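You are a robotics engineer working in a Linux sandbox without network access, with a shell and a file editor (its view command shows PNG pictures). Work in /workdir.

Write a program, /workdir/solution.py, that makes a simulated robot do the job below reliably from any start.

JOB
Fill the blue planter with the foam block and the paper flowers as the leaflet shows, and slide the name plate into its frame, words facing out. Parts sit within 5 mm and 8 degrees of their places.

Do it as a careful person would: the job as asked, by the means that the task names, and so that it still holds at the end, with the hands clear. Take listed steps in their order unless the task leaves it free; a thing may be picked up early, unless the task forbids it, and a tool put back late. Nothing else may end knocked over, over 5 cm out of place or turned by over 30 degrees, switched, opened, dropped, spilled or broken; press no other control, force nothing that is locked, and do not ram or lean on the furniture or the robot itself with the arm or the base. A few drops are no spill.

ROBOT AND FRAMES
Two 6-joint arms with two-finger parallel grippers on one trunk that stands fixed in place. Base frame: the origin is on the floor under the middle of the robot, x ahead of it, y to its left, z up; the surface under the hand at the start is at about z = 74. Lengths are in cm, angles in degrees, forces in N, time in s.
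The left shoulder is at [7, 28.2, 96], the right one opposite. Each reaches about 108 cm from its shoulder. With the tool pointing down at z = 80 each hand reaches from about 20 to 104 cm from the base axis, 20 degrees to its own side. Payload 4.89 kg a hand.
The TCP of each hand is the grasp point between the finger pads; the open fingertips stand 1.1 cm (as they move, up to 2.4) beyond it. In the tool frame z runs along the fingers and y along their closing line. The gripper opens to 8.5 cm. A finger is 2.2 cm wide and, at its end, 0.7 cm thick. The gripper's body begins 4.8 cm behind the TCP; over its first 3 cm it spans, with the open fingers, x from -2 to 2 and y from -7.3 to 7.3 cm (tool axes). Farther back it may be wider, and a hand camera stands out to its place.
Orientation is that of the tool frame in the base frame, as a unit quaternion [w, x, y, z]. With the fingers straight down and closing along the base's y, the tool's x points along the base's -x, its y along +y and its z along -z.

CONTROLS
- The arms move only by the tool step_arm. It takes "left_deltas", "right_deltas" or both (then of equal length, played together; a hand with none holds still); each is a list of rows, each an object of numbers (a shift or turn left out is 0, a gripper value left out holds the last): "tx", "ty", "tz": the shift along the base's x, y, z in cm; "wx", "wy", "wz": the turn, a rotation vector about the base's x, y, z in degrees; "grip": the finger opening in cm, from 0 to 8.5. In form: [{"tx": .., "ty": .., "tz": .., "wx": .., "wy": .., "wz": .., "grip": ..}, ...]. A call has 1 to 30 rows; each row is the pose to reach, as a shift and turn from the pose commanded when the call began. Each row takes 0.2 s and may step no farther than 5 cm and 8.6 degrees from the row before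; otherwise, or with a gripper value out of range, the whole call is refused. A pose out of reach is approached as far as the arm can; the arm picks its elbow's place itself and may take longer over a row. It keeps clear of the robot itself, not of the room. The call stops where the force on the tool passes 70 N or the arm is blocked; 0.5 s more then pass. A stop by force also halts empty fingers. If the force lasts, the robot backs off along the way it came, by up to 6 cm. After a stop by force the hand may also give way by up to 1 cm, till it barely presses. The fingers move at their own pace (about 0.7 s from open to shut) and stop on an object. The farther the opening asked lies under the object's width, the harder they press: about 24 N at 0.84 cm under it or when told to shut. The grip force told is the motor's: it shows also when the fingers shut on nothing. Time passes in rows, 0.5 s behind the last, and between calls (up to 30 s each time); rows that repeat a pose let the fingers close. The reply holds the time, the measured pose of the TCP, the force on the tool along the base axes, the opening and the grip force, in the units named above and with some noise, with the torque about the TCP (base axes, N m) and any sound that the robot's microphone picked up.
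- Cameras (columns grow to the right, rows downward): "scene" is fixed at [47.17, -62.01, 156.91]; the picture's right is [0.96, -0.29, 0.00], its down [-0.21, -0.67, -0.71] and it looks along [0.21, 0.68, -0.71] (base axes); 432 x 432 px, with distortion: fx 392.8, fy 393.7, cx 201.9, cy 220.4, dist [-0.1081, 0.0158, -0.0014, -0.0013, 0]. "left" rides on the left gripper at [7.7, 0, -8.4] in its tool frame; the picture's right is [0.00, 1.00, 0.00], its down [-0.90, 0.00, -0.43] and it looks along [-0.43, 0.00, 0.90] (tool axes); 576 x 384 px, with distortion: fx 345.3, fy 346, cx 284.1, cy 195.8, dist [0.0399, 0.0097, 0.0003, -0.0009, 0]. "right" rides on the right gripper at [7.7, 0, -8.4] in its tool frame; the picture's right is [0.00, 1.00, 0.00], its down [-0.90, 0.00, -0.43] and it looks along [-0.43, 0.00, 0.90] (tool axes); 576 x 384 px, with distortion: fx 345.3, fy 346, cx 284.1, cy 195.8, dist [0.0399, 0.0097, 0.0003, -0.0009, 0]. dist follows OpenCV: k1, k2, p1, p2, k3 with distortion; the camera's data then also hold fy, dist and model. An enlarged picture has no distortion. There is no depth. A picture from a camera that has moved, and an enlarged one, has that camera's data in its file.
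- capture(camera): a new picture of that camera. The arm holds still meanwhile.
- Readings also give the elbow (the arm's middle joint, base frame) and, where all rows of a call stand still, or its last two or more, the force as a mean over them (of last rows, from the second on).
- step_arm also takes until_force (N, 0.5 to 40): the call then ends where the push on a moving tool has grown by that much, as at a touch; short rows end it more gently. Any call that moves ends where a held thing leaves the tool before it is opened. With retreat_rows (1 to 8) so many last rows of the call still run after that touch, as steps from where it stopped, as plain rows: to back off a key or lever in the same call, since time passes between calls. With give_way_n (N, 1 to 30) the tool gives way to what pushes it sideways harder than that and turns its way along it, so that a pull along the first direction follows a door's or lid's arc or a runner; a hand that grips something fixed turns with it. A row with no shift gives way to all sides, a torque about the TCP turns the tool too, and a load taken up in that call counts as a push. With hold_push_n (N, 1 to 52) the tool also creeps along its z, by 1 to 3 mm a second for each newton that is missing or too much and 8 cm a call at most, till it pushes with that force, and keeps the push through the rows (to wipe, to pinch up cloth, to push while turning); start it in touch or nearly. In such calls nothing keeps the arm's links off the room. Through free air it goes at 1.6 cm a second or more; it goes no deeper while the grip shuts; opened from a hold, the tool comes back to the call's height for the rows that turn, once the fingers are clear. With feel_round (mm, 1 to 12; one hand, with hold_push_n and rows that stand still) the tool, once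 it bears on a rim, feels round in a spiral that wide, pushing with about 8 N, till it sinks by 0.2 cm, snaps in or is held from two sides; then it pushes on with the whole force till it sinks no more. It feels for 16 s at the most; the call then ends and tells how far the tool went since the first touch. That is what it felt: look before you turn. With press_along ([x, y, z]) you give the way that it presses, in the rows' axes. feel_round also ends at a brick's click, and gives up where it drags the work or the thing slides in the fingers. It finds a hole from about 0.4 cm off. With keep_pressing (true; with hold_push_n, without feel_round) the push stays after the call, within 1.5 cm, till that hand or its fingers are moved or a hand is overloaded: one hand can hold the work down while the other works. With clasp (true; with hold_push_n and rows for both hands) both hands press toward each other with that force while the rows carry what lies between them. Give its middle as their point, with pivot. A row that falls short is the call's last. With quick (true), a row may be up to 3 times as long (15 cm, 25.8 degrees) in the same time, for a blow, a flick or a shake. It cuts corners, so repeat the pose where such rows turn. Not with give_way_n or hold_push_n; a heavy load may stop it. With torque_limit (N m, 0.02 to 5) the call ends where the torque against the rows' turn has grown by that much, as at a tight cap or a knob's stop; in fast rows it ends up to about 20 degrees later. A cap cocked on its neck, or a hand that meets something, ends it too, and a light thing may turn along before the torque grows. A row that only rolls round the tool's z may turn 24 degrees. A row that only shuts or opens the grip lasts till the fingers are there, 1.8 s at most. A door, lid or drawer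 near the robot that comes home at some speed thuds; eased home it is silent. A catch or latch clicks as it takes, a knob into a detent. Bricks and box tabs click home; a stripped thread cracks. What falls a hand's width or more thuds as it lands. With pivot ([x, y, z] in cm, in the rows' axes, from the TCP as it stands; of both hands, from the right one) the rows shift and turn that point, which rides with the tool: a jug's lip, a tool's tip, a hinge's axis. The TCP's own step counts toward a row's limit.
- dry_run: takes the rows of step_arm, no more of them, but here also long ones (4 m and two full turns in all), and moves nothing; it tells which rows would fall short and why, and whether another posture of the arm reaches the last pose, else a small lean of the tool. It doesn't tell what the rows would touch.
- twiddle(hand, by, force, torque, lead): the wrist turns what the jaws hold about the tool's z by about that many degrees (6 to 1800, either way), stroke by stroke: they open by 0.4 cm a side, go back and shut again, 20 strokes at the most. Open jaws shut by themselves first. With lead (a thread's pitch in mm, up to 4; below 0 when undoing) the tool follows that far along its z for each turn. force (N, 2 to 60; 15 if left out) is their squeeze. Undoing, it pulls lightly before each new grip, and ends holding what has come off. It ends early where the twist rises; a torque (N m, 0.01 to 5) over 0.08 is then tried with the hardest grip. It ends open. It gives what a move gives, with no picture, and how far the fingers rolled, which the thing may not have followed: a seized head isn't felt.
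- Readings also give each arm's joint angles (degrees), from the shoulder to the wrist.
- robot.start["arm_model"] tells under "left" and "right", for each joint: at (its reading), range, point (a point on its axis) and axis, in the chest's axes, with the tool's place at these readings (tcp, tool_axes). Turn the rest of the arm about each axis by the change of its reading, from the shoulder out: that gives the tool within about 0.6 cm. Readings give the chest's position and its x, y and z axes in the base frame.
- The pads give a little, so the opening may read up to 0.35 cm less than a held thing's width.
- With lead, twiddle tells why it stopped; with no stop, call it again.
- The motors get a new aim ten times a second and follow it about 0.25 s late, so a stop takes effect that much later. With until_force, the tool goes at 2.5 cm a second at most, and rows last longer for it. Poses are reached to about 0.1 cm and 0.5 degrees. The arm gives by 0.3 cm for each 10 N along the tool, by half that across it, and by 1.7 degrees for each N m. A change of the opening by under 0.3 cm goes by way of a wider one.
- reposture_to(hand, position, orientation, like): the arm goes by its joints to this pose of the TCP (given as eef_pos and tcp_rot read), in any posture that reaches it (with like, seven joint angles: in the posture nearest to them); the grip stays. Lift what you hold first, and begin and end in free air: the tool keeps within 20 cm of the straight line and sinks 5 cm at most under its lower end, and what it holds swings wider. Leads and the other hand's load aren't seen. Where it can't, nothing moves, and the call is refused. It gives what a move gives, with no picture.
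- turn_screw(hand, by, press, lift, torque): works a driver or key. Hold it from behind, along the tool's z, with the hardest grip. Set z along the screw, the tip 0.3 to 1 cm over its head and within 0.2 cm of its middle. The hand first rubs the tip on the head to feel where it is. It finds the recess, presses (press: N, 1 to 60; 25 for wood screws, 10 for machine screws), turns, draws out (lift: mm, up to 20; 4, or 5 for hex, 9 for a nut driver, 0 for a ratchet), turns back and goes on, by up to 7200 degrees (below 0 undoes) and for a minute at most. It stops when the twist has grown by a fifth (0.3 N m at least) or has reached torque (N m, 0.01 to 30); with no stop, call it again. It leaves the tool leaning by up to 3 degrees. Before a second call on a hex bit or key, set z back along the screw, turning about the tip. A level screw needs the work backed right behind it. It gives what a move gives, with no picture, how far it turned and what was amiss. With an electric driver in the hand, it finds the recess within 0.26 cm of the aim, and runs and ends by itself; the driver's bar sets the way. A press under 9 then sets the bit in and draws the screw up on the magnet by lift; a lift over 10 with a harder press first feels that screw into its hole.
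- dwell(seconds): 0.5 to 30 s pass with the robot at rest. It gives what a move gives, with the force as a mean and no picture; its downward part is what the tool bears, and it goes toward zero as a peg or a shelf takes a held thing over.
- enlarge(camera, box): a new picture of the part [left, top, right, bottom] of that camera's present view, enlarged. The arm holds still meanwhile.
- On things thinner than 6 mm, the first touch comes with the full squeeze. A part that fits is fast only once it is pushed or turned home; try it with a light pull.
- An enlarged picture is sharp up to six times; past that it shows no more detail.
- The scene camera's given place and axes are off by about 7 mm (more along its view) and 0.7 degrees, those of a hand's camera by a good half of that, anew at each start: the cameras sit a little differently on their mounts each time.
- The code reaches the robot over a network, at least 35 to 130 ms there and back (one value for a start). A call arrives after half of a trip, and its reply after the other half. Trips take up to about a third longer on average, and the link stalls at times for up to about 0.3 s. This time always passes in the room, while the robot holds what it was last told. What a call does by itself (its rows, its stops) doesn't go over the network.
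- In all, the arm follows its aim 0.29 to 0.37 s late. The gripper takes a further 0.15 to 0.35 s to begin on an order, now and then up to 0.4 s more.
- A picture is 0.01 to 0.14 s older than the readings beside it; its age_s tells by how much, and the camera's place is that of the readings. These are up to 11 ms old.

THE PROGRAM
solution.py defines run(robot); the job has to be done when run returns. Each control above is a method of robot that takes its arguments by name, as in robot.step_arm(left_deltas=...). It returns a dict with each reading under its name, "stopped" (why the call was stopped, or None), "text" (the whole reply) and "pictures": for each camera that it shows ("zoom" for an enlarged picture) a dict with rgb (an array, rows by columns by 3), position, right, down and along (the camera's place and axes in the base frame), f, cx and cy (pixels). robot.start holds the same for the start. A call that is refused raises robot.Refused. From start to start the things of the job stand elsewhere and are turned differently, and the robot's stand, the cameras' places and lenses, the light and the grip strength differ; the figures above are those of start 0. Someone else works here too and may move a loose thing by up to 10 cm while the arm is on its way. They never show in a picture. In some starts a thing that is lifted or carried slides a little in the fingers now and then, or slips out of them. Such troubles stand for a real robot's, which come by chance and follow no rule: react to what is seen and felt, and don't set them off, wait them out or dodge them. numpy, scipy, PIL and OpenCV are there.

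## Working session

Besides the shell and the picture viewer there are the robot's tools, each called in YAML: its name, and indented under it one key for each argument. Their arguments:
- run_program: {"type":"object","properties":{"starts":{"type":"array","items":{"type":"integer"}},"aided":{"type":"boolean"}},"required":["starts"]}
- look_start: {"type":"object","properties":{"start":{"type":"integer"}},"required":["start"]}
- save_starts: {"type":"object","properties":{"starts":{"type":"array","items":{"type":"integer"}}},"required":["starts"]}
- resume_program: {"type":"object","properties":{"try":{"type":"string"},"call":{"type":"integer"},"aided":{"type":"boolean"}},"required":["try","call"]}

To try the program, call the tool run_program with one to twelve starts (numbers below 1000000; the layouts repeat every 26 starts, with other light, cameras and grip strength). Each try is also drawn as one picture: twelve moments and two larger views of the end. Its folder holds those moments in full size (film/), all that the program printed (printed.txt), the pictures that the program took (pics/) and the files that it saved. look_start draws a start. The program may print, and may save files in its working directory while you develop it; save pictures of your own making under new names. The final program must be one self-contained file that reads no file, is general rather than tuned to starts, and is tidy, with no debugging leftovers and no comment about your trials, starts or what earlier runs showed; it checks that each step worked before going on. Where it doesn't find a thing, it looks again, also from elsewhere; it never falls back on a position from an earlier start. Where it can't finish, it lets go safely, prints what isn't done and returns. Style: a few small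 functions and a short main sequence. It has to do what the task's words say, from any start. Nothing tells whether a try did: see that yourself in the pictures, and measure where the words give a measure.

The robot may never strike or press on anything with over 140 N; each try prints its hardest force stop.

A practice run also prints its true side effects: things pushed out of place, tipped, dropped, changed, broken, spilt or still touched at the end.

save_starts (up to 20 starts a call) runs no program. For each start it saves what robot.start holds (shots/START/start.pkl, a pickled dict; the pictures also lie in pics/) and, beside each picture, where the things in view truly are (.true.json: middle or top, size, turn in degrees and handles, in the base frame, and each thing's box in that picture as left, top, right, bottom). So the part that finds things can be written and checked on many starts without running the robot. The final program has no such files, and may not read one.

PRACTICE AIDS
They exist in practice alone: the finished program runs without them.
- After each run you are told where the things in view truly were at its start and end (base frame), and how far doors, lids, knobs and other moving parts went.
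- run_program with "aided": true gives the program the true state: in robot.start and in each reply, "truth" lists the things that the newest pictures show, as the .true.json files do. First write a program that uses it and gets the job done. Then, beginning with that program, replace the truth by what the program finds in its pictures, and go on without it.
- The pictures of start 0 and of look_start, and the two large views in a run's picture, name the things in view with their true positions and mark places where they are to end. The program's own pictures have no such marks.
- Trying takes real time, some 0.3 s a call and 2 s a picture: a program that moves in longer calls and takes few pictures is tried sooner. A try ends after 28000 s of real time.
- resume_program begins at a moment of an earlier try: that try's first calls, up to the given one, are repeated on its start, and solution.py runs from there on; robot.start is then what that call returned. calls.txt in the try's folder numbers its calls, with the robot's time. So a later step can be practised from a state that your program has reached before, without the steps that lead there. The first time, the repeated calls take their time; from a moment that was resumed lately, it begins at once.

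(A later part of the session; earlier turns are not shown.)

```bash
cd /workdir && ls && ls dev dev/src && cat dev/src/10_geometry.py dev/src/20_arm.py
```

```text
dev
pics
runs
shots
solution.py
start0
tmp
dev:
base.py
base2.py
cal0.py
col.py
g.py
mont.py
p1.py
p2.py
p3.py
p4.py
p5.py
rect.py
src
t_arm.py
util.py

dev/src:
10_geometry.py
20_arm.py
"""Fills the planter as the leaflet shows: name plate, foam block, tulips, daisies.

Lengths are in cm and angles in degrees. A pose is a 4 x 4 matrix, and most helpers
also take stacks of poses. A flower's frame has its origin at the tip of the stem
and z toward the head. A box's frame lies in the middle of its top face, with x along
its length and y toward its back.
"""
from dataclasses import dataclass
from itertools import product

import cv2
import numpy as np
from scipy import ndimage
from scipy.optimize import least_squares
from scipy.spatial import cKDTree
from scipy.spatial.transform import Rotation

X, Y, Z = np.eye(3)
SIDE = {"left": 1, "right": -1}
OTHER = {"left": "right", "right": "left"}


class Trouble(Exception):
    """A step did not work out and has to be begun again."""


# ---------------------------------------------------------------- geometry

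def length(v):
    return np.linalg.norm(v, axis=-1)


def unit(v):
    return v / np.maximum(length(v), 1e-9)[..., None]


def dot(a, b):
    return np.sum(a * b, axis=-1)


def angle(a, b):
    return np.degrees(np.arccos(np.clip(dot(unit(a), unit(b)), -1, 1)))


def heading(azimuth, elevation=0.0):
    az, el = np.broadcast_arrays(np.radians(azimuth), np.radians(elevation))
    return np.stack([np.cos(az) * np.cos(el), np.sin(az) * np.cos(el), np.sin(el)], -1)


def azimuth(v):
    return np.degrees(np.arctan2(v[..., 1], v[..., 0]))


def frame(origin, z, x):
    """The pose at origin with this z axis and its x axis as near to x as can be."""
    origin, z, x = np.broadcast_arrays(np.asarray(origin, float), unit(z), x)
    x = unit(x - dot(x, z)[..., None] * z)
    pose = np.zeros(z.shape[:-1] + (4, 4))
    pose[..., :3, :] = np.stack([x, np.cross(z, x), z, origin], -1)
    pose[..., 3, 3] = 1
    return pose


def shift(v):
    return frame(v, Z, X)


def turn(rotvec):
    rotvec = np.asarray(rotvec, float)
    pose = shift(np.zeros(rotvec.shape))
    matrix = Rotation.from_rotvec(rotvec.reshape(-1, 3), degrees=True).as_matrix()
    pose[..., :3, :3] = matrix.reshape(rotvec.shape + (3,))
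    return pose


def spin(axis, degrees):
    return turn(np.multiply.outer(np.asarray(degrees, float), axis))


def nudge(six):
    return shift(six[:3]) @ turn(six[3:])


def at(pose):
    return pose[..., :3, 3]


def axis(pose, i):
    return pose[..., :3, i]


def inverse(pose):
    return np.linalg.inv(pose)


def carry(pose, points):
    return points @ np.swapaxes(pose[..., :3, :3], -1, -2) + at(pose)[..., None, :]


def difference(a, b):
    """The shift and the rotation vector, in base axes, that lead from pose a to pose b."""
    rotation = Rotation.from_matrix(b[..., :3, :3] @ np.swapaxes(a[..., :3, :3], -1, -2))
    return at(b) - at(a), rotation.as_rotvec(degrees=True)


def grid(*ranges):
    return np.stack(np.meshgrid(*ranges, indexing="ij"), -1)


# ---------------------------------------------------------------- the robot's body

UPPER_ARM, FOREARM, WRIST_INSET, WRIST_LINK, HAND_LENGTH = 42.5, 39.2, 13.4, 10.0, 24.2
CAMERA = frame([7.7, 0, -8.4], np.array([-0.431, 0, 0.902]), Y)


def finger_reach(gap):
    """How far the fingertips stand beyond the TCP at this opening."""
    return 2.38 - 1.28 * (gap / 8.5) ** 2.7


def gripper_balls(gap):
    """Rows of x, y, z, radius that cover the gripper in its tool frame."""
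    y, z = gap / 2, finger_reach(gap)
    finger = [(x, y + out, z - back, r) for x in (-1, 0, 1)
              for out, back, r in ((0.35, 0.38, 0.38), (0.65, 1.3, 0.65), (0.65, 2.4, 0.7))]
    finger = [(x * (1.1 - r), y_, z_, r) for x, y_, z_, r in finger]
    finger += [(0, y + 0.9, z - 3.6, 1.3), (0, y + 1.8, z - 4.9, 1.8),
               (0, 3.8 + 0.5 * y, z - 7.2, 2.0), (0, 5.3 + 0.2 * y, -8, 2.2)]
    body = [(0, 0, -6.5, 2.8), (0, 0, -10.5, 4.6), (0, 0, -15, 5.0), (0, 0, -19.5, 5.8),
            (8.3, 0, -10, 2.4), (5.2, 0, -11.6, 1.5), (-4.2, 0, -10.3, 3.0)]
    return np.vstack([finger, np.array(finger) * [1, -1, 1, 1], body])


def wrist_axes(hand, tool_z, tcp):
    """The wrist's middle, the normal of the arm's plane and the axis of the wrist's link."""
    wrist = tcp - HAND_LENGTH * tool_z
    out = wrist - [6, 42 * SIDE[hand], 96]
    inset = np.arcsin(WRIST_INSET / np.maximum(length(out[..., :2]), WRIST_INSET))
    across = heading(azimuth(out) + SIDE[hand] * np.degrees(inset) + 90)
    return wrist, across, unit(np.cross(tool_z, across))


def wrist_roll(hand, pose):
    link = wrist_axes(hand, axis(pose, 2), at(pose))[2]
    return np.degrees(np.arctan2(dot(link, axis(pose, 1)), -dot(link, axis(pose, 0))))


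def tool_pose(hand, tcp, tool_z, roll):
    link = wrist_axes(hand, unit(tool_z), np.asarray(tcp, float))[2]
    return frame(tcp, tool_z, -link) @ spin(Z, roll)


def arm_balls(hand, pose):
    """Balls that cover the arm behind the gripper, and whether it can take the pose."""
    base = np.array([6, 42 * SIDE[hand], 96.0])
    wrist, across, link = wrist_axes(hand, axis(pose, 2), at(pose))
    knee = wrist - WRIST_LINK * link
    cuff = knee + SIDE[hand] * WRIST_INSET * across
    span, way = length(cuff - base), unit(cuff - base)
    along = (span ** 2 + UPPER_ARM ** 2 - FOREARM ** 2) / (2 * span)
    rise = np.sqrt(np.maximum(UPPER_ARM ** 2 - along ** 2, 0))
    elbow = base + along[..., None] * way + rise[..., None] * np.cross(way, across)
    centres = [wrist, wrist - 3 * axis(pose, 2), (wrist + knee) / 2, knee, (knee + cuff) / 2]
    centres += [cuff + t * (elbow - cuff) for t in np.linspace(0, 1, 7)]
    able = ((span > 26) & (span < UPPER_ARM + FOREARM - 1.0)
            & (abs(wrist_roll(hand, pose)) < 168) & (abs(dot(across, axis(pose, 2))) < 0.9)
            & (axis(pose, 2)[..., 2] < -0.35))
    return np.stack(centres, -2), able


def body_balls(hand, pose, gap, load=None):
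    """Centres and radii of balls over hand, arm and load, and whether the pose is in reach."""
    balls = gripper_balls(gap) if load is None else np.vstack([gripper_balls(gap), load])
    arm, able = arm_balls(hand, pose)
    centres = np.concatenate([carry(pose, balls[:, :3]), arm], -2)
    return centres, np.r_[balls[:, 3], np.full(arm.shape[-2], 7.5)], able


def sweep(hand, stops):
    """Poses in small steps through the stops, on a way that the wrist's roll allows."""
    poses = []
    for a, b in zip(stops[:-1], stops[1:]):
        rolls = wrist_roll(hand, a), wrist_roll(hand, b)
        swing = abs(rolls[1] - rolls[0]) + angle(axis(a, 2), axis(b, 2))
        count = int(max(length(at(b) - at(a)) * 1.3 / 2.8, swing * 1.2 / 5.5)) + 1
        t = np.linspace(0, 1, count + 1)[1:, None]
        poses.append(tool_pose(hand, at(a) + t * (at(b) - at(a)),
                               axis(a, 2) + t * (axis(b, 2) - axis(a, 2)),
                               rolls[0] + t[:, 0] * (rolls[1] - rolls[0])))
    return np.concatenate(poses)
```

```bash
cd /workdir && cat dev/p5.py dev/util.py dev/cal0.py dev/mont.py && cat tmp/tab.py && ls runs && cat shots/0/pics/*scene*.true.json | head -80
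```

```text
KEYS=("tx","ty","tz","wx","wy","wz")
def run(robot):
    st={'r':robot.start}
    def pose(h):
        q=st['r'][h+'_tcp_rot']; T=shift(st['r'][h+'_eef_pos']); T[:3,:3]=Rotation.from_quat([*q[1:],q[0]]).as_matrix(); return T
    def go(h,T):
        P=sweep(h,[pose(h),T]); P=np.concatenate([P,[T,T]])
        for k in range(0,len(P),24):
            s,t=difference(pose(h),P[k:k+24])
            st['r']=robot.step_arm(**{h+'_deltas':[dict(zip(KEYS,map(float,r))) for r in np.hstack([s,t])]})
            n=[l for l in st['r']['text'].split('\n') if not l.startswith(('left_','right_','chest','time')) and 'joints allow' not in l]
            if n: print(h,at(T),n)
    park=lambda h: tool_pose(h,[40,48*SIDE[h],108],-Z,0)
    for h in SIDE: go(h,frame(at(pose(h))*[1,1,0]+108*Z,-Z,-X)); go(h,park(h))
    for h in SIDE:
        s=SIDE[h]
        for x,y,az in [(54,38,180),(54,20,180),(54,2,180),(72,2,90),(76,14,270),(78,28,90),(78,40,270),(80,42,90)]:
            go(h,frame([x,s*y-4,109],-Z,heading(az*s)))
            robot.capture(camera=h)
        go(h,park(h))
import json,glob,cv2,numpy as np,pickle,re,os
np.set_printoptions(precision=2,suppress=True,linewidth=170)
def pic(f):
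    p=json.load(open(f[:-4]+'.json')); p={k:(np.array(v) if isinstance(v,list) else v) for k,v in p.items()}
    p['rgb']=np.ascontiguousarray(cv2.imread(f)[...,::-1]); return p
def truth(i):
    th={}
    for c in ['scene','left','right']:
        for t in json.load(open(f'/workdir/shots/{i%26}/pics/000_{c}.true.json'))['things']: th[(t['name'],tuple(t['centre']))]=t
    return list(th.values())
def tax(t):
    a,b=np.radians([t['yaw']-90,t['tilt']]); return np.array([np.cos(a)*np.sin(b),np.sin(a)*np.sin(b),np.cos(b)])
def rawproj(p,P):
    R=np.array([p['right'],p['down'],p['along']]); c=(np.atleast_2d(P)-p['position'])@R.T
    K=np.array([[p['f'],0,p['cx']],[0,p.get('fy',p['f']),p['cy']],[0,0,1.]])
    return cv2.projectPoints(c,np.zeros(3),np.zeros(3),K,np.array(p.get('dist',np.zeros(5)),float))[0][:,0]-.4
STARTS=[0,1,2,5,6,9,10,12,13,14,17,19]
import pickle,cv2,numpy as np
from scipy.optimize import least_squares
from scipy.spatial.transform import Rotation as Rot
def K(p): return np.array([[p['f'],0,p['cx']],[0,p.get('fy',p['f']),p['cy']],[0,0,1.]])
def proj(p,P,d=np.zeros(6)):
    R=np.array([p['right'],p['down'],p['along']]); c=(P-p['position'])@R.T
    c=(c-d[:3])@Rot.from_rotvec(d[3:]).as_matrix()
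    return cv2.projectPoints(c,np.zeros(3),np.zeros(3),K(p),np.array(p.get('dist',np.zeros(5)),float))[0][:,0]
H=np.array([[-7.8,1.15],[-2.6,1.15],[2.6,1.15],[7.8,1.15],[-5.2,-1.15],[0,-1.15],[5.2,-1.15]])
a=np.radians(-80); P0=np.c_[H@np.array([[np.cos(a),np.sin(a)],[-np.sin(a),np.cos(a)]])+[63.9,8.3],np.full(7,79.2)]
obs=[]
for h in('right','left'):
  for z in ('cal','calz'):
    for k in range(9):
        d=pickle.load(open(f'runs/005_start0/{z}_{h}_{k}.pkl','rb')); p=d['pic']
        g=p['rgb'][...,1].astype(float); uv=proj(p,P0); s=p['f']/np.linalg.norm(P0.mean(0)-p['position'])
        for i,(u,v) in enumerate(uv):
            r=int(1.1*s); u,v=int(u),int(v)
            if u<r or v<r or u>575-r or v>383-r: continue
            w=g[v-r:v+r+1,u-r:u+r+1]; m=np.median(w)
            n,l,st,c=cv2.connectedComponentsWithStats((w<.55*m).astype('u1'))
            for j in range(1,n):
                if .5<st[j,4]/(np.pi*(.35*s)**2)<1.4 and st[j,0]>0 and st[j,1]>0 and st[j,0]+st[j,2]<2*r+1 and st[j,1]+st[j,3]<2*r+1:
                    wt=np.clip((.8*m-w)/(.45*m),0,1)*cv2.dilate((l==j).astype('u1'),np.ones((5,5)))
                    yy,xx=np.mgrid[:2*r+1,:2*r+1]
                    obs.append((h,z,k,i,p,np.array([(wt*xx).sum(),(wt*yy).sum()])/wt.sum()+[u-r,v-r],s,2*np.sqrt(wt.sum()/np.pi)/s))
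        if z=='cal':
            st=d['state'];q=st[h+'_tcp_rot'];R=Rot.from_quat([*q[1:],q[0]]).as_matrix()
            print(h,k,np.round((p['position']-st[h+'_eef_pos'])@R,3),np.round(p['along']@R,4),np.round(p['right']@R,4))
def res(x):
    P=x[:21].reshape(7,3); off=x[33:35]
    return np.concatenate([(proj(p,P[i:i+1],x[21:27] if h=='right' else x[27:33])[0]+off-uv)/s for h,z,k,i,p,uv,s,_ in obs])
r=least_squares(res,np.r_[P0.ravel(),np.zeros(14)],loss='soft_l1',f_scale=.03)
np.set_printoptions(precision=3,suppress=True,linewidth=150)
P=r.x[:21].reshape(7,3);print(P,'\n',r.x[21:27],r.x[27:33],r.x[33:]); print('rms',np.sqrt(np.mean(r.fun**2)),len(obs))
print((P-[63.9,8.3,79.2])[:,:2]@np.array([[np.cos(a),np.sin(a)],[-np.sin(a),np.cos(a)]]).T)
f=r.fun.reshape(-1,2)
for h in('right','left'):
    for k in range(9):
        print(h,k,*[f[[j for j,o in enumerate(obs) if o[:3]==(h,z,k)]].mean(0) for z in('cal','calz')],np.median([o[7] for o in obs if o[0]==h and o[2]==k]).round(2))
import sys,cv2,pickle,numpy as np
def mont(ims,cols,out='tmp/a.png',w=None):
    h=max(i.shape[0] for i in ims); ww=max(i.shape[1] for i in ims)
    ims=[cv2.copyMakeBorder(i,0,h-i.shape[0],0,ww-i.shape[1],cv2.BORDER_CONSTANT) for i in ims]
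    while len(ims)%cols: ims.append(ims[0]*0)
    m=np.vstack([np.hstack(ims[i:i+cols]) for i in range(0,len(ims),cols)])
    if w: m=cv2.resize(m,(w,int(m.shape[0]*w/m.shape[1])),interpolation=cv2.INTER_AREA if w<m.shape[1] else cv2.INTER_CUBIC)
    cv2.imwrite(out,m)
def load(f):
    if f.endswith('pkl'): return np.ascontiguousarray(pickle.load(open(f,'rb'))['pic']['rgb'][...,::-1])
    return cv2.imread(f)
if __name__=='__main__':
    cols=int(sys.argv[1]); w=int(sys.argv[2]); ims=[]
    for f in sys.argv[3:]:
        im=load(f); cv2.putText(im,f.split('/')[-1][:-4],(4,16),0,.55,(0,0,255),1); ims.append(im)
    mont(ims,cols,w=w or None)
import json,glob,pickle
for i in range(26):
    th={}
    for c in ['scene','left','right']:
        for t in json.load(open(f'shots/{i}/pics/000_{c}.true.json'))['things']:
            th[(t['name'],tuple(t['centre']))]=t
    d=pickle.load(open(f'shots/{i}/start.pkl','rb'))
    s=f"{i}: "
    for k,t in sorted(th.items()):
        n=t['name']
        if any(w in n for w in['planter','foam','plate','tulip','daisy','stem']):
            nm=n.replace(' crepe ','').replace('tulip','T').replace('daisy','D').replace('blue planter','PL').replace('dry foam block','FO').replace('name plate','NP').replace('stem block','SB').replace('orange','o').replace('purple','v').replace('yellow','y').replace('white','w').replace('red','r').replace('pink','p')
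            c=t['centre']
            s+=f"{nm}({c[0]:.0f},{c[1]:.0f},{c[2]:.1f}|{t['yaw']:.0f}"+(f",{t['tilt']}" if t['tilt'] else '')+") "
    print(s)
003_start17
004_start0
005_start0
006_start0
007_start0
008_start0
008_start1
008_start10
008_start12
008_start13
008_start14
008_start17
008_start19
008_start2
008_start5
008_start6
008_start9
{"time_s": 0.0, "things": [{"name": "blue planter", "centre": [73.4, 3.5, 76.3], "size": [22.6, 7.5, 4.6], "yaw": -90.0, "tilt": 0, "foot_top_z": [74.0, 78.6], "box": [203, 207, 255, 284]}, {"name": "dry foam block", "centre": [63.9, 8.3, 76.6], "size": [21.0, 5.2, 5.2], "yaw": -80.0, "tilt": 0, "foot_top_z": [74.0, 79.2], "box": [167, 207, 214, 275]}, {"name": "red crepe tulip", "centre": [80.5, 35.8, 75.2], "size": [3.7, 3.7, 18.0], "yaw": 11.0, "tilt": 84, "foot_top_z": [71.6, 78.7], "box": [202, 159, 228, 189]}, {"name": "yellow crepe tulip", "centre": [84.9, 13.1, 75.2], "size": [3.7, 3.7, 18.0], "yaw": -157.0, "tilt": 84, "foot_top_z": [72.4, 78.0], "box": [226, 193, 273, 234]}, {"name": "purple crepe tulip", "centre": [86.7, 22.8, 75.2], "size": [3.7, 3.7, 18.0], "yaw": -166.0, "tilt": 84, "foot_top_z": [71.7, 78.7], "box": [228, 171, 258, 213]}, {"name": "orange crepe tulip", "centre": [54.2, 20.6, 75.2], "size": [3.7, 3.7, 18.0], "yaw": -33.0, "tilt": 84, "foot_top_z": [72.4, 78.0]}, {"name": "white crepe daisy", "centre": [80.3, -32.9, 75.2], "size": [4.3, 4.1, 7.1], "yaw": -125.0, "tilt": 73, "foot_top_z": [72.2, 78.2], "box": [295, 345, 326, 367]}, {"name": "pink crepe daisy", "centre": [60.0, -27.0, 75.2], "size": [4.3, 4.1, 7.1], "yaw": 25.0, "tilt": 73, "foot_top_z": [72.2, 78.2], "box": [203, 353, 230, 378]}, {"name": "white crepe daisy", "centre": [85.5, -24.7, 75.2], "size": [4.3, 4.1, 7.1], "yaw": 73.0, "tilt":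 73, "foot_top_z": [72.2, 78.2], "box": [301, 310, 330, 329]}, {"name": "name plate", "centre": [59.8, -18.5, 76.9], "size": [8.0, 0.3, 4.4], "yaw": -90.0, "tilt": 0, "foot_top_z": [74.7, 79.1], "box": [195, 306, 207, 344]}, {"name": "slotted block", "centre": [59.8, -18.5, 74.9], "size": [10.0, 5.0, 1.8], "yaw": -90.0, "tilt": 0, "foot_top_z": [74.0, 75.8], "box": [185, 307, 219, 354]}, {"name": "stem block", "centre": [74.8, -20.0, 75.7], "size": [14.0, 13.0, 3.4], "yaw": -90.0, "tilt": 0, "foot_top_z": [74.0, 77.4], "box": [228, 282, 305, 354]}, {"name": "stem block", "centre": [70.8, 27.0, 76.2], "size": [13.0, 13.0, 4.4], "yaw": -90.0, "tilt": 0, "foot_top_z": [74.0, 78.4], "box": [174, 170, 219, 214]}, {"name": "brass bush", "centre": [64.8, -41.0, 74.9], "size": [2.2, 2.1, 1.8], "yaw": -90.0, "tilt": 0, "foot_top_z": [74.0, 75.8], "box": [254, 411, 265, 424]}, {"name": "black shafted roller", "centre": [75.8, -40.5, 80.8], "size": [2.9, 2.9, 12.1], "yaw": -90.0, "tilt": 0, "foot_top_z": [74.8, 86.9], "box": [302, 373, 324, 403]}, {"name": "brass bush", "centre": [64.8, -47.0, 74.9], "size": [2.2, 2.1, 1.8], "yaw": -90.0, "tilt": 0, "foot_top_z": [74.0, 75.8], "box": [265, 441, 278, 455]}]}
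```

```bash
cd /workdir && python3 tmp/tab.py; python3 dev/mont.py 4 1800 runs/008_start0/pics/*_left.png runs/008_start0/pics/*_right.png; ls runs/008_start0/pics
```

```text
0: PL(73,4,76.3|-90) FO(64,8,76.6|-80) NP(60,-18,76.9|-90) oT(54,21,75.2|-33,84) pD(60,-27,75.2|25,73) vT(87,23,75.2|-166,84) rT(80,36,75.2|11,84) SB(71,27,76.2|-90) SB(75,-20,75.7|-90) wD(80,-33,75.2|-125,73) wD(86,-25,75.2|73,73) yT(85,13,75.2|-157,84) 
1: PL(61,-9,76.3|-77) FO(46,-7,76.6|107) NP(48,-32,76.9|-111) oT(48,14,75.2|-41,84) pD(72,-15,75.2|-123,73) vT(50,8,75.2|-7,84) rT(74,15,75.2|-172,84) SB(61,17,76.2|-90) SB(67,-32,75.7|-102) wD(75,-39,75.2|-175,73) wD(75,-1,75.2|-19,73) yT(69,22,75.2|-157,84) 
2: PL(70,-9,76.3|57) FO(55,-16,76.6|95) NP(55,-34,76.9|-90) oT(58,-4,75.2|9,84) pD(84,-38,75.2|-47,73) vT(60,20,75.2|104,84) rT(78,7,75.2|19,84) SB(66,12,76.2|-90) SB(70,-35,75.7|-90) wD(53,-43,75.2|-78,73) wD(82,-49,75.2|98,73) yT(48,0,75.0|128,83) 
3: PL(73,-6,76.3|-90) FO(63,-7,76.6|96) NP(58,-28,76.9|-95) oT(56,14,75.2|155,84) pD(86,-26,75.2|-11,73) vT(86,16,75.2|-12,84) rT(90,17,75.4|-145,87) SB(71,17,76.2|-90) wD(67,-44,75.2|-121,73) wD(90,-44,75.2|76,73) yT(79,-13,75.2|-15,84) 
4: PL(78,2,76.3|-89) FO(68,2,76.6|-98) NP(59,-18,76.9|-91) oT(90,30,75.2|131,84) pD(72,-32,75.2|7,73) vT(90,23,75.2|-57,84) rT(72,16,75.4|-56,87) SB(76,27,76.2|-90) wD(82,-32,75.2|-127,73) wD(88,-5,75.2|8,73) yT(78,36,75.2|94,84) 
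5: PL(74,-9,76.3|91) FO(65,-8,76.6|-93) NP(63,-29,76.9|-109) oT(66,8,75.2|79,84) pD(92,-44,75.2|167,73) vT(93,16,75.2|-33,84) rT(93,12,76.6|47,98) SB(80,-30,75.7|-90) wD(70,-43,75.2|85,73) wD(88,-17,75.2|84,73) yT(86,-2,75.2|-26,84) 
6: PL(70,-8,76.3|102) FO(54,-16,76.6|-82) NP(60,-34,76.9|-90) oT(79,8,75.2|-165,84) pD(66,-44,75.2|-143,73) vT(58,1,75.2|8,84) rT(85,12,75.2|-172,84) SB(71,12,76.2|-90) SB(75,-35,75.7|-90) wD(85,-21,75.2|71,73) wD(86,-40,75.2|-76,73) yT(60,19,75.0|-29,83) 
7: PL(73,-1,76.3|-88) FO(62,1,76.6|-77) NP(63,-20,76.9|-111) oT(86,-4,75.2|7,84) pD(62,-32,75.2|-60,73) vT(87,11,75.2|125,84) rT(62,17,75.2|-141,84) SB(77,24,76.2|-84) SB(80,-25,75.7|-90) wD(92,-21,75.2|-149,73) wD(97,-29,75.2|-75,73) yT(66,27,75.2|-156,84) 
8: PL(78,-12,76.3|-94) FO(67,-14,76.6|-97) NP(67,-33,76.9|-88) oT(73,3,75.2|-92,84) pD(97,-42,75.2|-6,73) vT(85,18,75.2|-88,84) rT(88,1,75.2|-169,84) SB(80,-35,75.7|-90) wD(66,-44,75.2|70,73) wD(87,-20,75.2|-10,73) yT(59,0,75.2|177,84) 
9: PL(70,-9,76.3|83) FO(49,-16,76.6|-92) NP(59,-32,76.9|-89) oT(78,14,75.2|-159,84) pD(60,-49,75.2|-150,73) vT(75,6,75.2|-164,84) rT(52,16,75.2|-21,84) SB(66,12,76.2|-90) SB(70,-35,75.7|-90) wD(48,-35,75.2|152,73) wD(57,-10,75.2|115,73) yT(71,22,75.2|-79,84) 
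10: PL(73,2,76.3|-92) FO(56,8,76.6|97) NP(61,-12,76.9|-66) oT(59,28,75.2|178,84) pD(87,-26,75.2|18,73) vT(88,19,75.2|-40,84) rT(90,21,76.6|56,97) SB(71,27,76.2|-90) SB(75,-20,75.7|-90) wD(59,-24,75.2|109,73) wD(65,5,75.2|-5,73) yT(91,10,75.2|-32,84) 
11: PL(67,-15,76.3|-87) FO(56,-16,76.6|-79) NP(56,-38,76.9|-59) oT(78,-18,75.2|-147,84) pD(79,-42,75.2|135,73) vT(81,8,75.4|31,87) rT(79,0,75.2|33,84) SB(66,12,76.2|-90) SB(71,-36,75.7|-91) wD(72,-46,75.2|-46,73) wD(76,-23,75.2|108,73) yT(53,5,75.2|-135,84) 
12: PL(77,-9,76.3|-39) FO(59,-7,76.6|-86) NP(57,-24,76.9|-73) oT(84,23,75.0|8,83) pD(86,-29,75.2|-96,73) vT(81,15,75.2|-13,84) rT(60,14,75.2|9,84) SB(73,-28,75.7|-96) wD(59,-39,75.2|-70,73) wD(81,-37,75.2|-57,73) yT(70,11,80.3|4,125) 
13: PL(70,-7,76.3|-74) FO(57,-5,76.6|90) NP(56,-24,76.9|-101) oT(82,11,75.2|-172,84) pD(65,-43,75.2|-170,73) vT(78,3,75.2|-179,84) rT(65,5,80.5|-144,119) SB(70,17,76.2|-90) SB(75,-30,75.7|-90) wD(83,-16,75.2|-15,73) wD(95,-30,75.2|-51,73) yT(82,-0,75.2|7,84) 
14: PL(68,-8,76.3|-104) FO(50,-8,76.6|-92) NP(53,-26,76.9|-84) oT(55,10,75.2|90,84) pD(58,-16,75.2|-104,73) vT(41,-5,75.2|-8,84) rT(75,17,75.2|168,84) SB(65,-30,75.7|-90) SB(65,20,76.2|-90) wD(65,-43,75.2|-112,73) wD(78,-29,75.2|-28,73) yT(74,18,76.6|-174,97) 
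15: PL(62,-4,76.3|-95) FO(52,-8,76.6|97) NP(46,-31,76.9|-107) oT(44,14,75.1|136,83) pD(77,-40,75.2|-15,73) vT(74,-9,75.2|16,84) rT(45,24,75.1|-47,84) SB(61,17,76.2|-90) SB(65,-30,75.7|-90) wD(74,5,75.2|-123,73) wD(76,-26,75.2|-6,73) yT(60,26,75.2|106,84) 
16: PL(78,6,76.3|-92) FO(65,2,76.6|69) NP(66,-20,76.9|-116) oT(90,27,75.2|159,84) pD(64,-34,75.2|-170,73) vT(88,2,75.2|161,84) rT(63,24,75.2|-1,84) SB(71,27,76.2|-83) wD(90,-16,75.2|-177,73) wD(94,-32,75.2|-136,73) yT(95,10,75.2|-24,84) 
17: PL(73,-6,76.3|-90) FO(62,-2,76.6|-73) NP(60,-28,76.9|-90) oT(81,15,75.2|2,84) pD(85,-18,75.2|-165,73) vT(82,25,75.0|40,83) rT(69,4,80.5|64,119) SB(71,17,76.2|-90) SB(75,-30,75.7|-90) wD(65,-40,75.2|59,73) wD(85,3,75.2|-94,73) yT(53,19,75.2|-173,84) 
18: PL(75,11,76.3|-88) FO(63,7,76.6|-95) NP(68,-11,76.9|-106) oT(89,14,75.2|-170,84) pD(90,-13,75.2|-180,73) vT(88,36,75.2|-179,84) rT(62,29,75.2|161,84) SB(76,32,76.2|-90) SB(83,-19,75.7|-81) wD(65,-23,75.2|109,73) wD(84,-1,75.2|72,73) yT(86,11,75.2|-158,84) 
19: PL(84,-12,76.3|82) FO(65,-12,76.6|-88) NP(63,-33,76.9|-114) oT(57,-14,75.2|-19,84) pD(74,-22,75.2|-74,73) vT(64,13,75.2|-157,84) rT(90,-2,75.2|178,84) wD(63,-47,75.2|156,73) wD(84,-47,75.2|-170,73) yT(83,-19,83.8|-124,180) 
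20: PL(66,-6,76.3|-91) FO(56,-4,76.6|-97) NP(54,-32,76.9|-100) oT(71,1,78.8|-1,102) pD(81,-29,75.2|163,73) vT(50,8,75.2|-19,84) rT(79,-4,75.2|-151,84) SB(64,18,76.2|-99) SB(70,-30,75.7|-90) wD(67,-43,75.2|-138,73) wD(80,-18,75.2|-110,73) yT(79,6,75.2|28,84) 
21: PL(83,5,76.3|-76) FO(63,8,76.6|94) NP(64,-13,76.9|-85) oT(89,28,75.2|176,84) pD(65,-29,75.2|-135,73) vT(69,35,75.0|-47,83) rT(78,2,75.2|11,84) wD(91,-21,75.2|-33,73) wD(102,-27,75.2|-102,73) yT(88,-5,79.4|68,111) 
22: PL(85,9,76.3|90) FO(70,9,76.6|94) NP(65,-9,76.9|-51) oT(79,17,80.8|16,122) pD(64,-21,75.2|-113,73) vT(61,29,75.2|180,84) rT(85,39,75.0|0,82) SB(75,32,76.2|-89) SB(80,-15,75.7|-90) wD(80,-27,75.2|93,73) wD(99,-19,75.2|-178,73) yT(91,30,75.2|174,84) 
23: PL(81,1,76.3|-122) FO(65,3,76.6|-88) NP(62,-17,76.9|-92) oT(76,18,76.4|-107,96) pD(69,-30,75.2|-4,73) vT(58,0,75.2|177,84) rT(76,18,75.2|-73,84) SB(75,27,76.2|-89) wD(60,-31,75.2|9,73) wD(100,-24,75.2|-31,73) yT(89,25,75.2|-176,84) 
24: PL(66,-6,76.3|-90) FO(54,-4,76.6|-96) NP(53,-32,76.9|-107) oT(86,-7,75.2|157,84) pD(89,-42,75.2|0,73) vT(81,13,75.2|-32,84) rT(80,-13,75.2|171,84) SB(66,17,76.2|-90) SB(70,-30,75.7|-90) wD(58,-44,75.2|139,73) wD(89,-34,75.2|123,73) yT(60,7,77.8|53,105) 
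25: PL(79,-2,76.3|-88) FO(66,-4,76.6|-114) NP(63,-28,76.9|-89) oT(90,18,75.2|164,84) pD(89,-6,75.2|37,73) vT(58,14,75.2|14,84) rT(65,23,75.2|-21,84) SB(76,20,76.2|-84) SB(80,-25,75.7|-90) wD(70,-32,75.2|177,73) wD(99,-26,75.2|99,73) yT(76,7,79.6|-1,84) 
000_left.json
000_left.png
000_right.json
000_right.png
000_scene.json
000_scene.png
008_left.json
008_left.png
011_left.json
011_left.png
013_left.json
013_left.png
016_left.json
016_left.png
020_left.json
020_left.png
024_left.json
024_left.png
028_left.json
028_left.png
032_left.json
032_left.png
036_right.json
036_right.png
039_right.json
039_right.png
041_right.json
041_right.png
044_right.json
044_right.png
048_right.json
048_right.png
052_right.json
052_right.png
056_right.json
056_right.png
060_right.json
060_right.png
```

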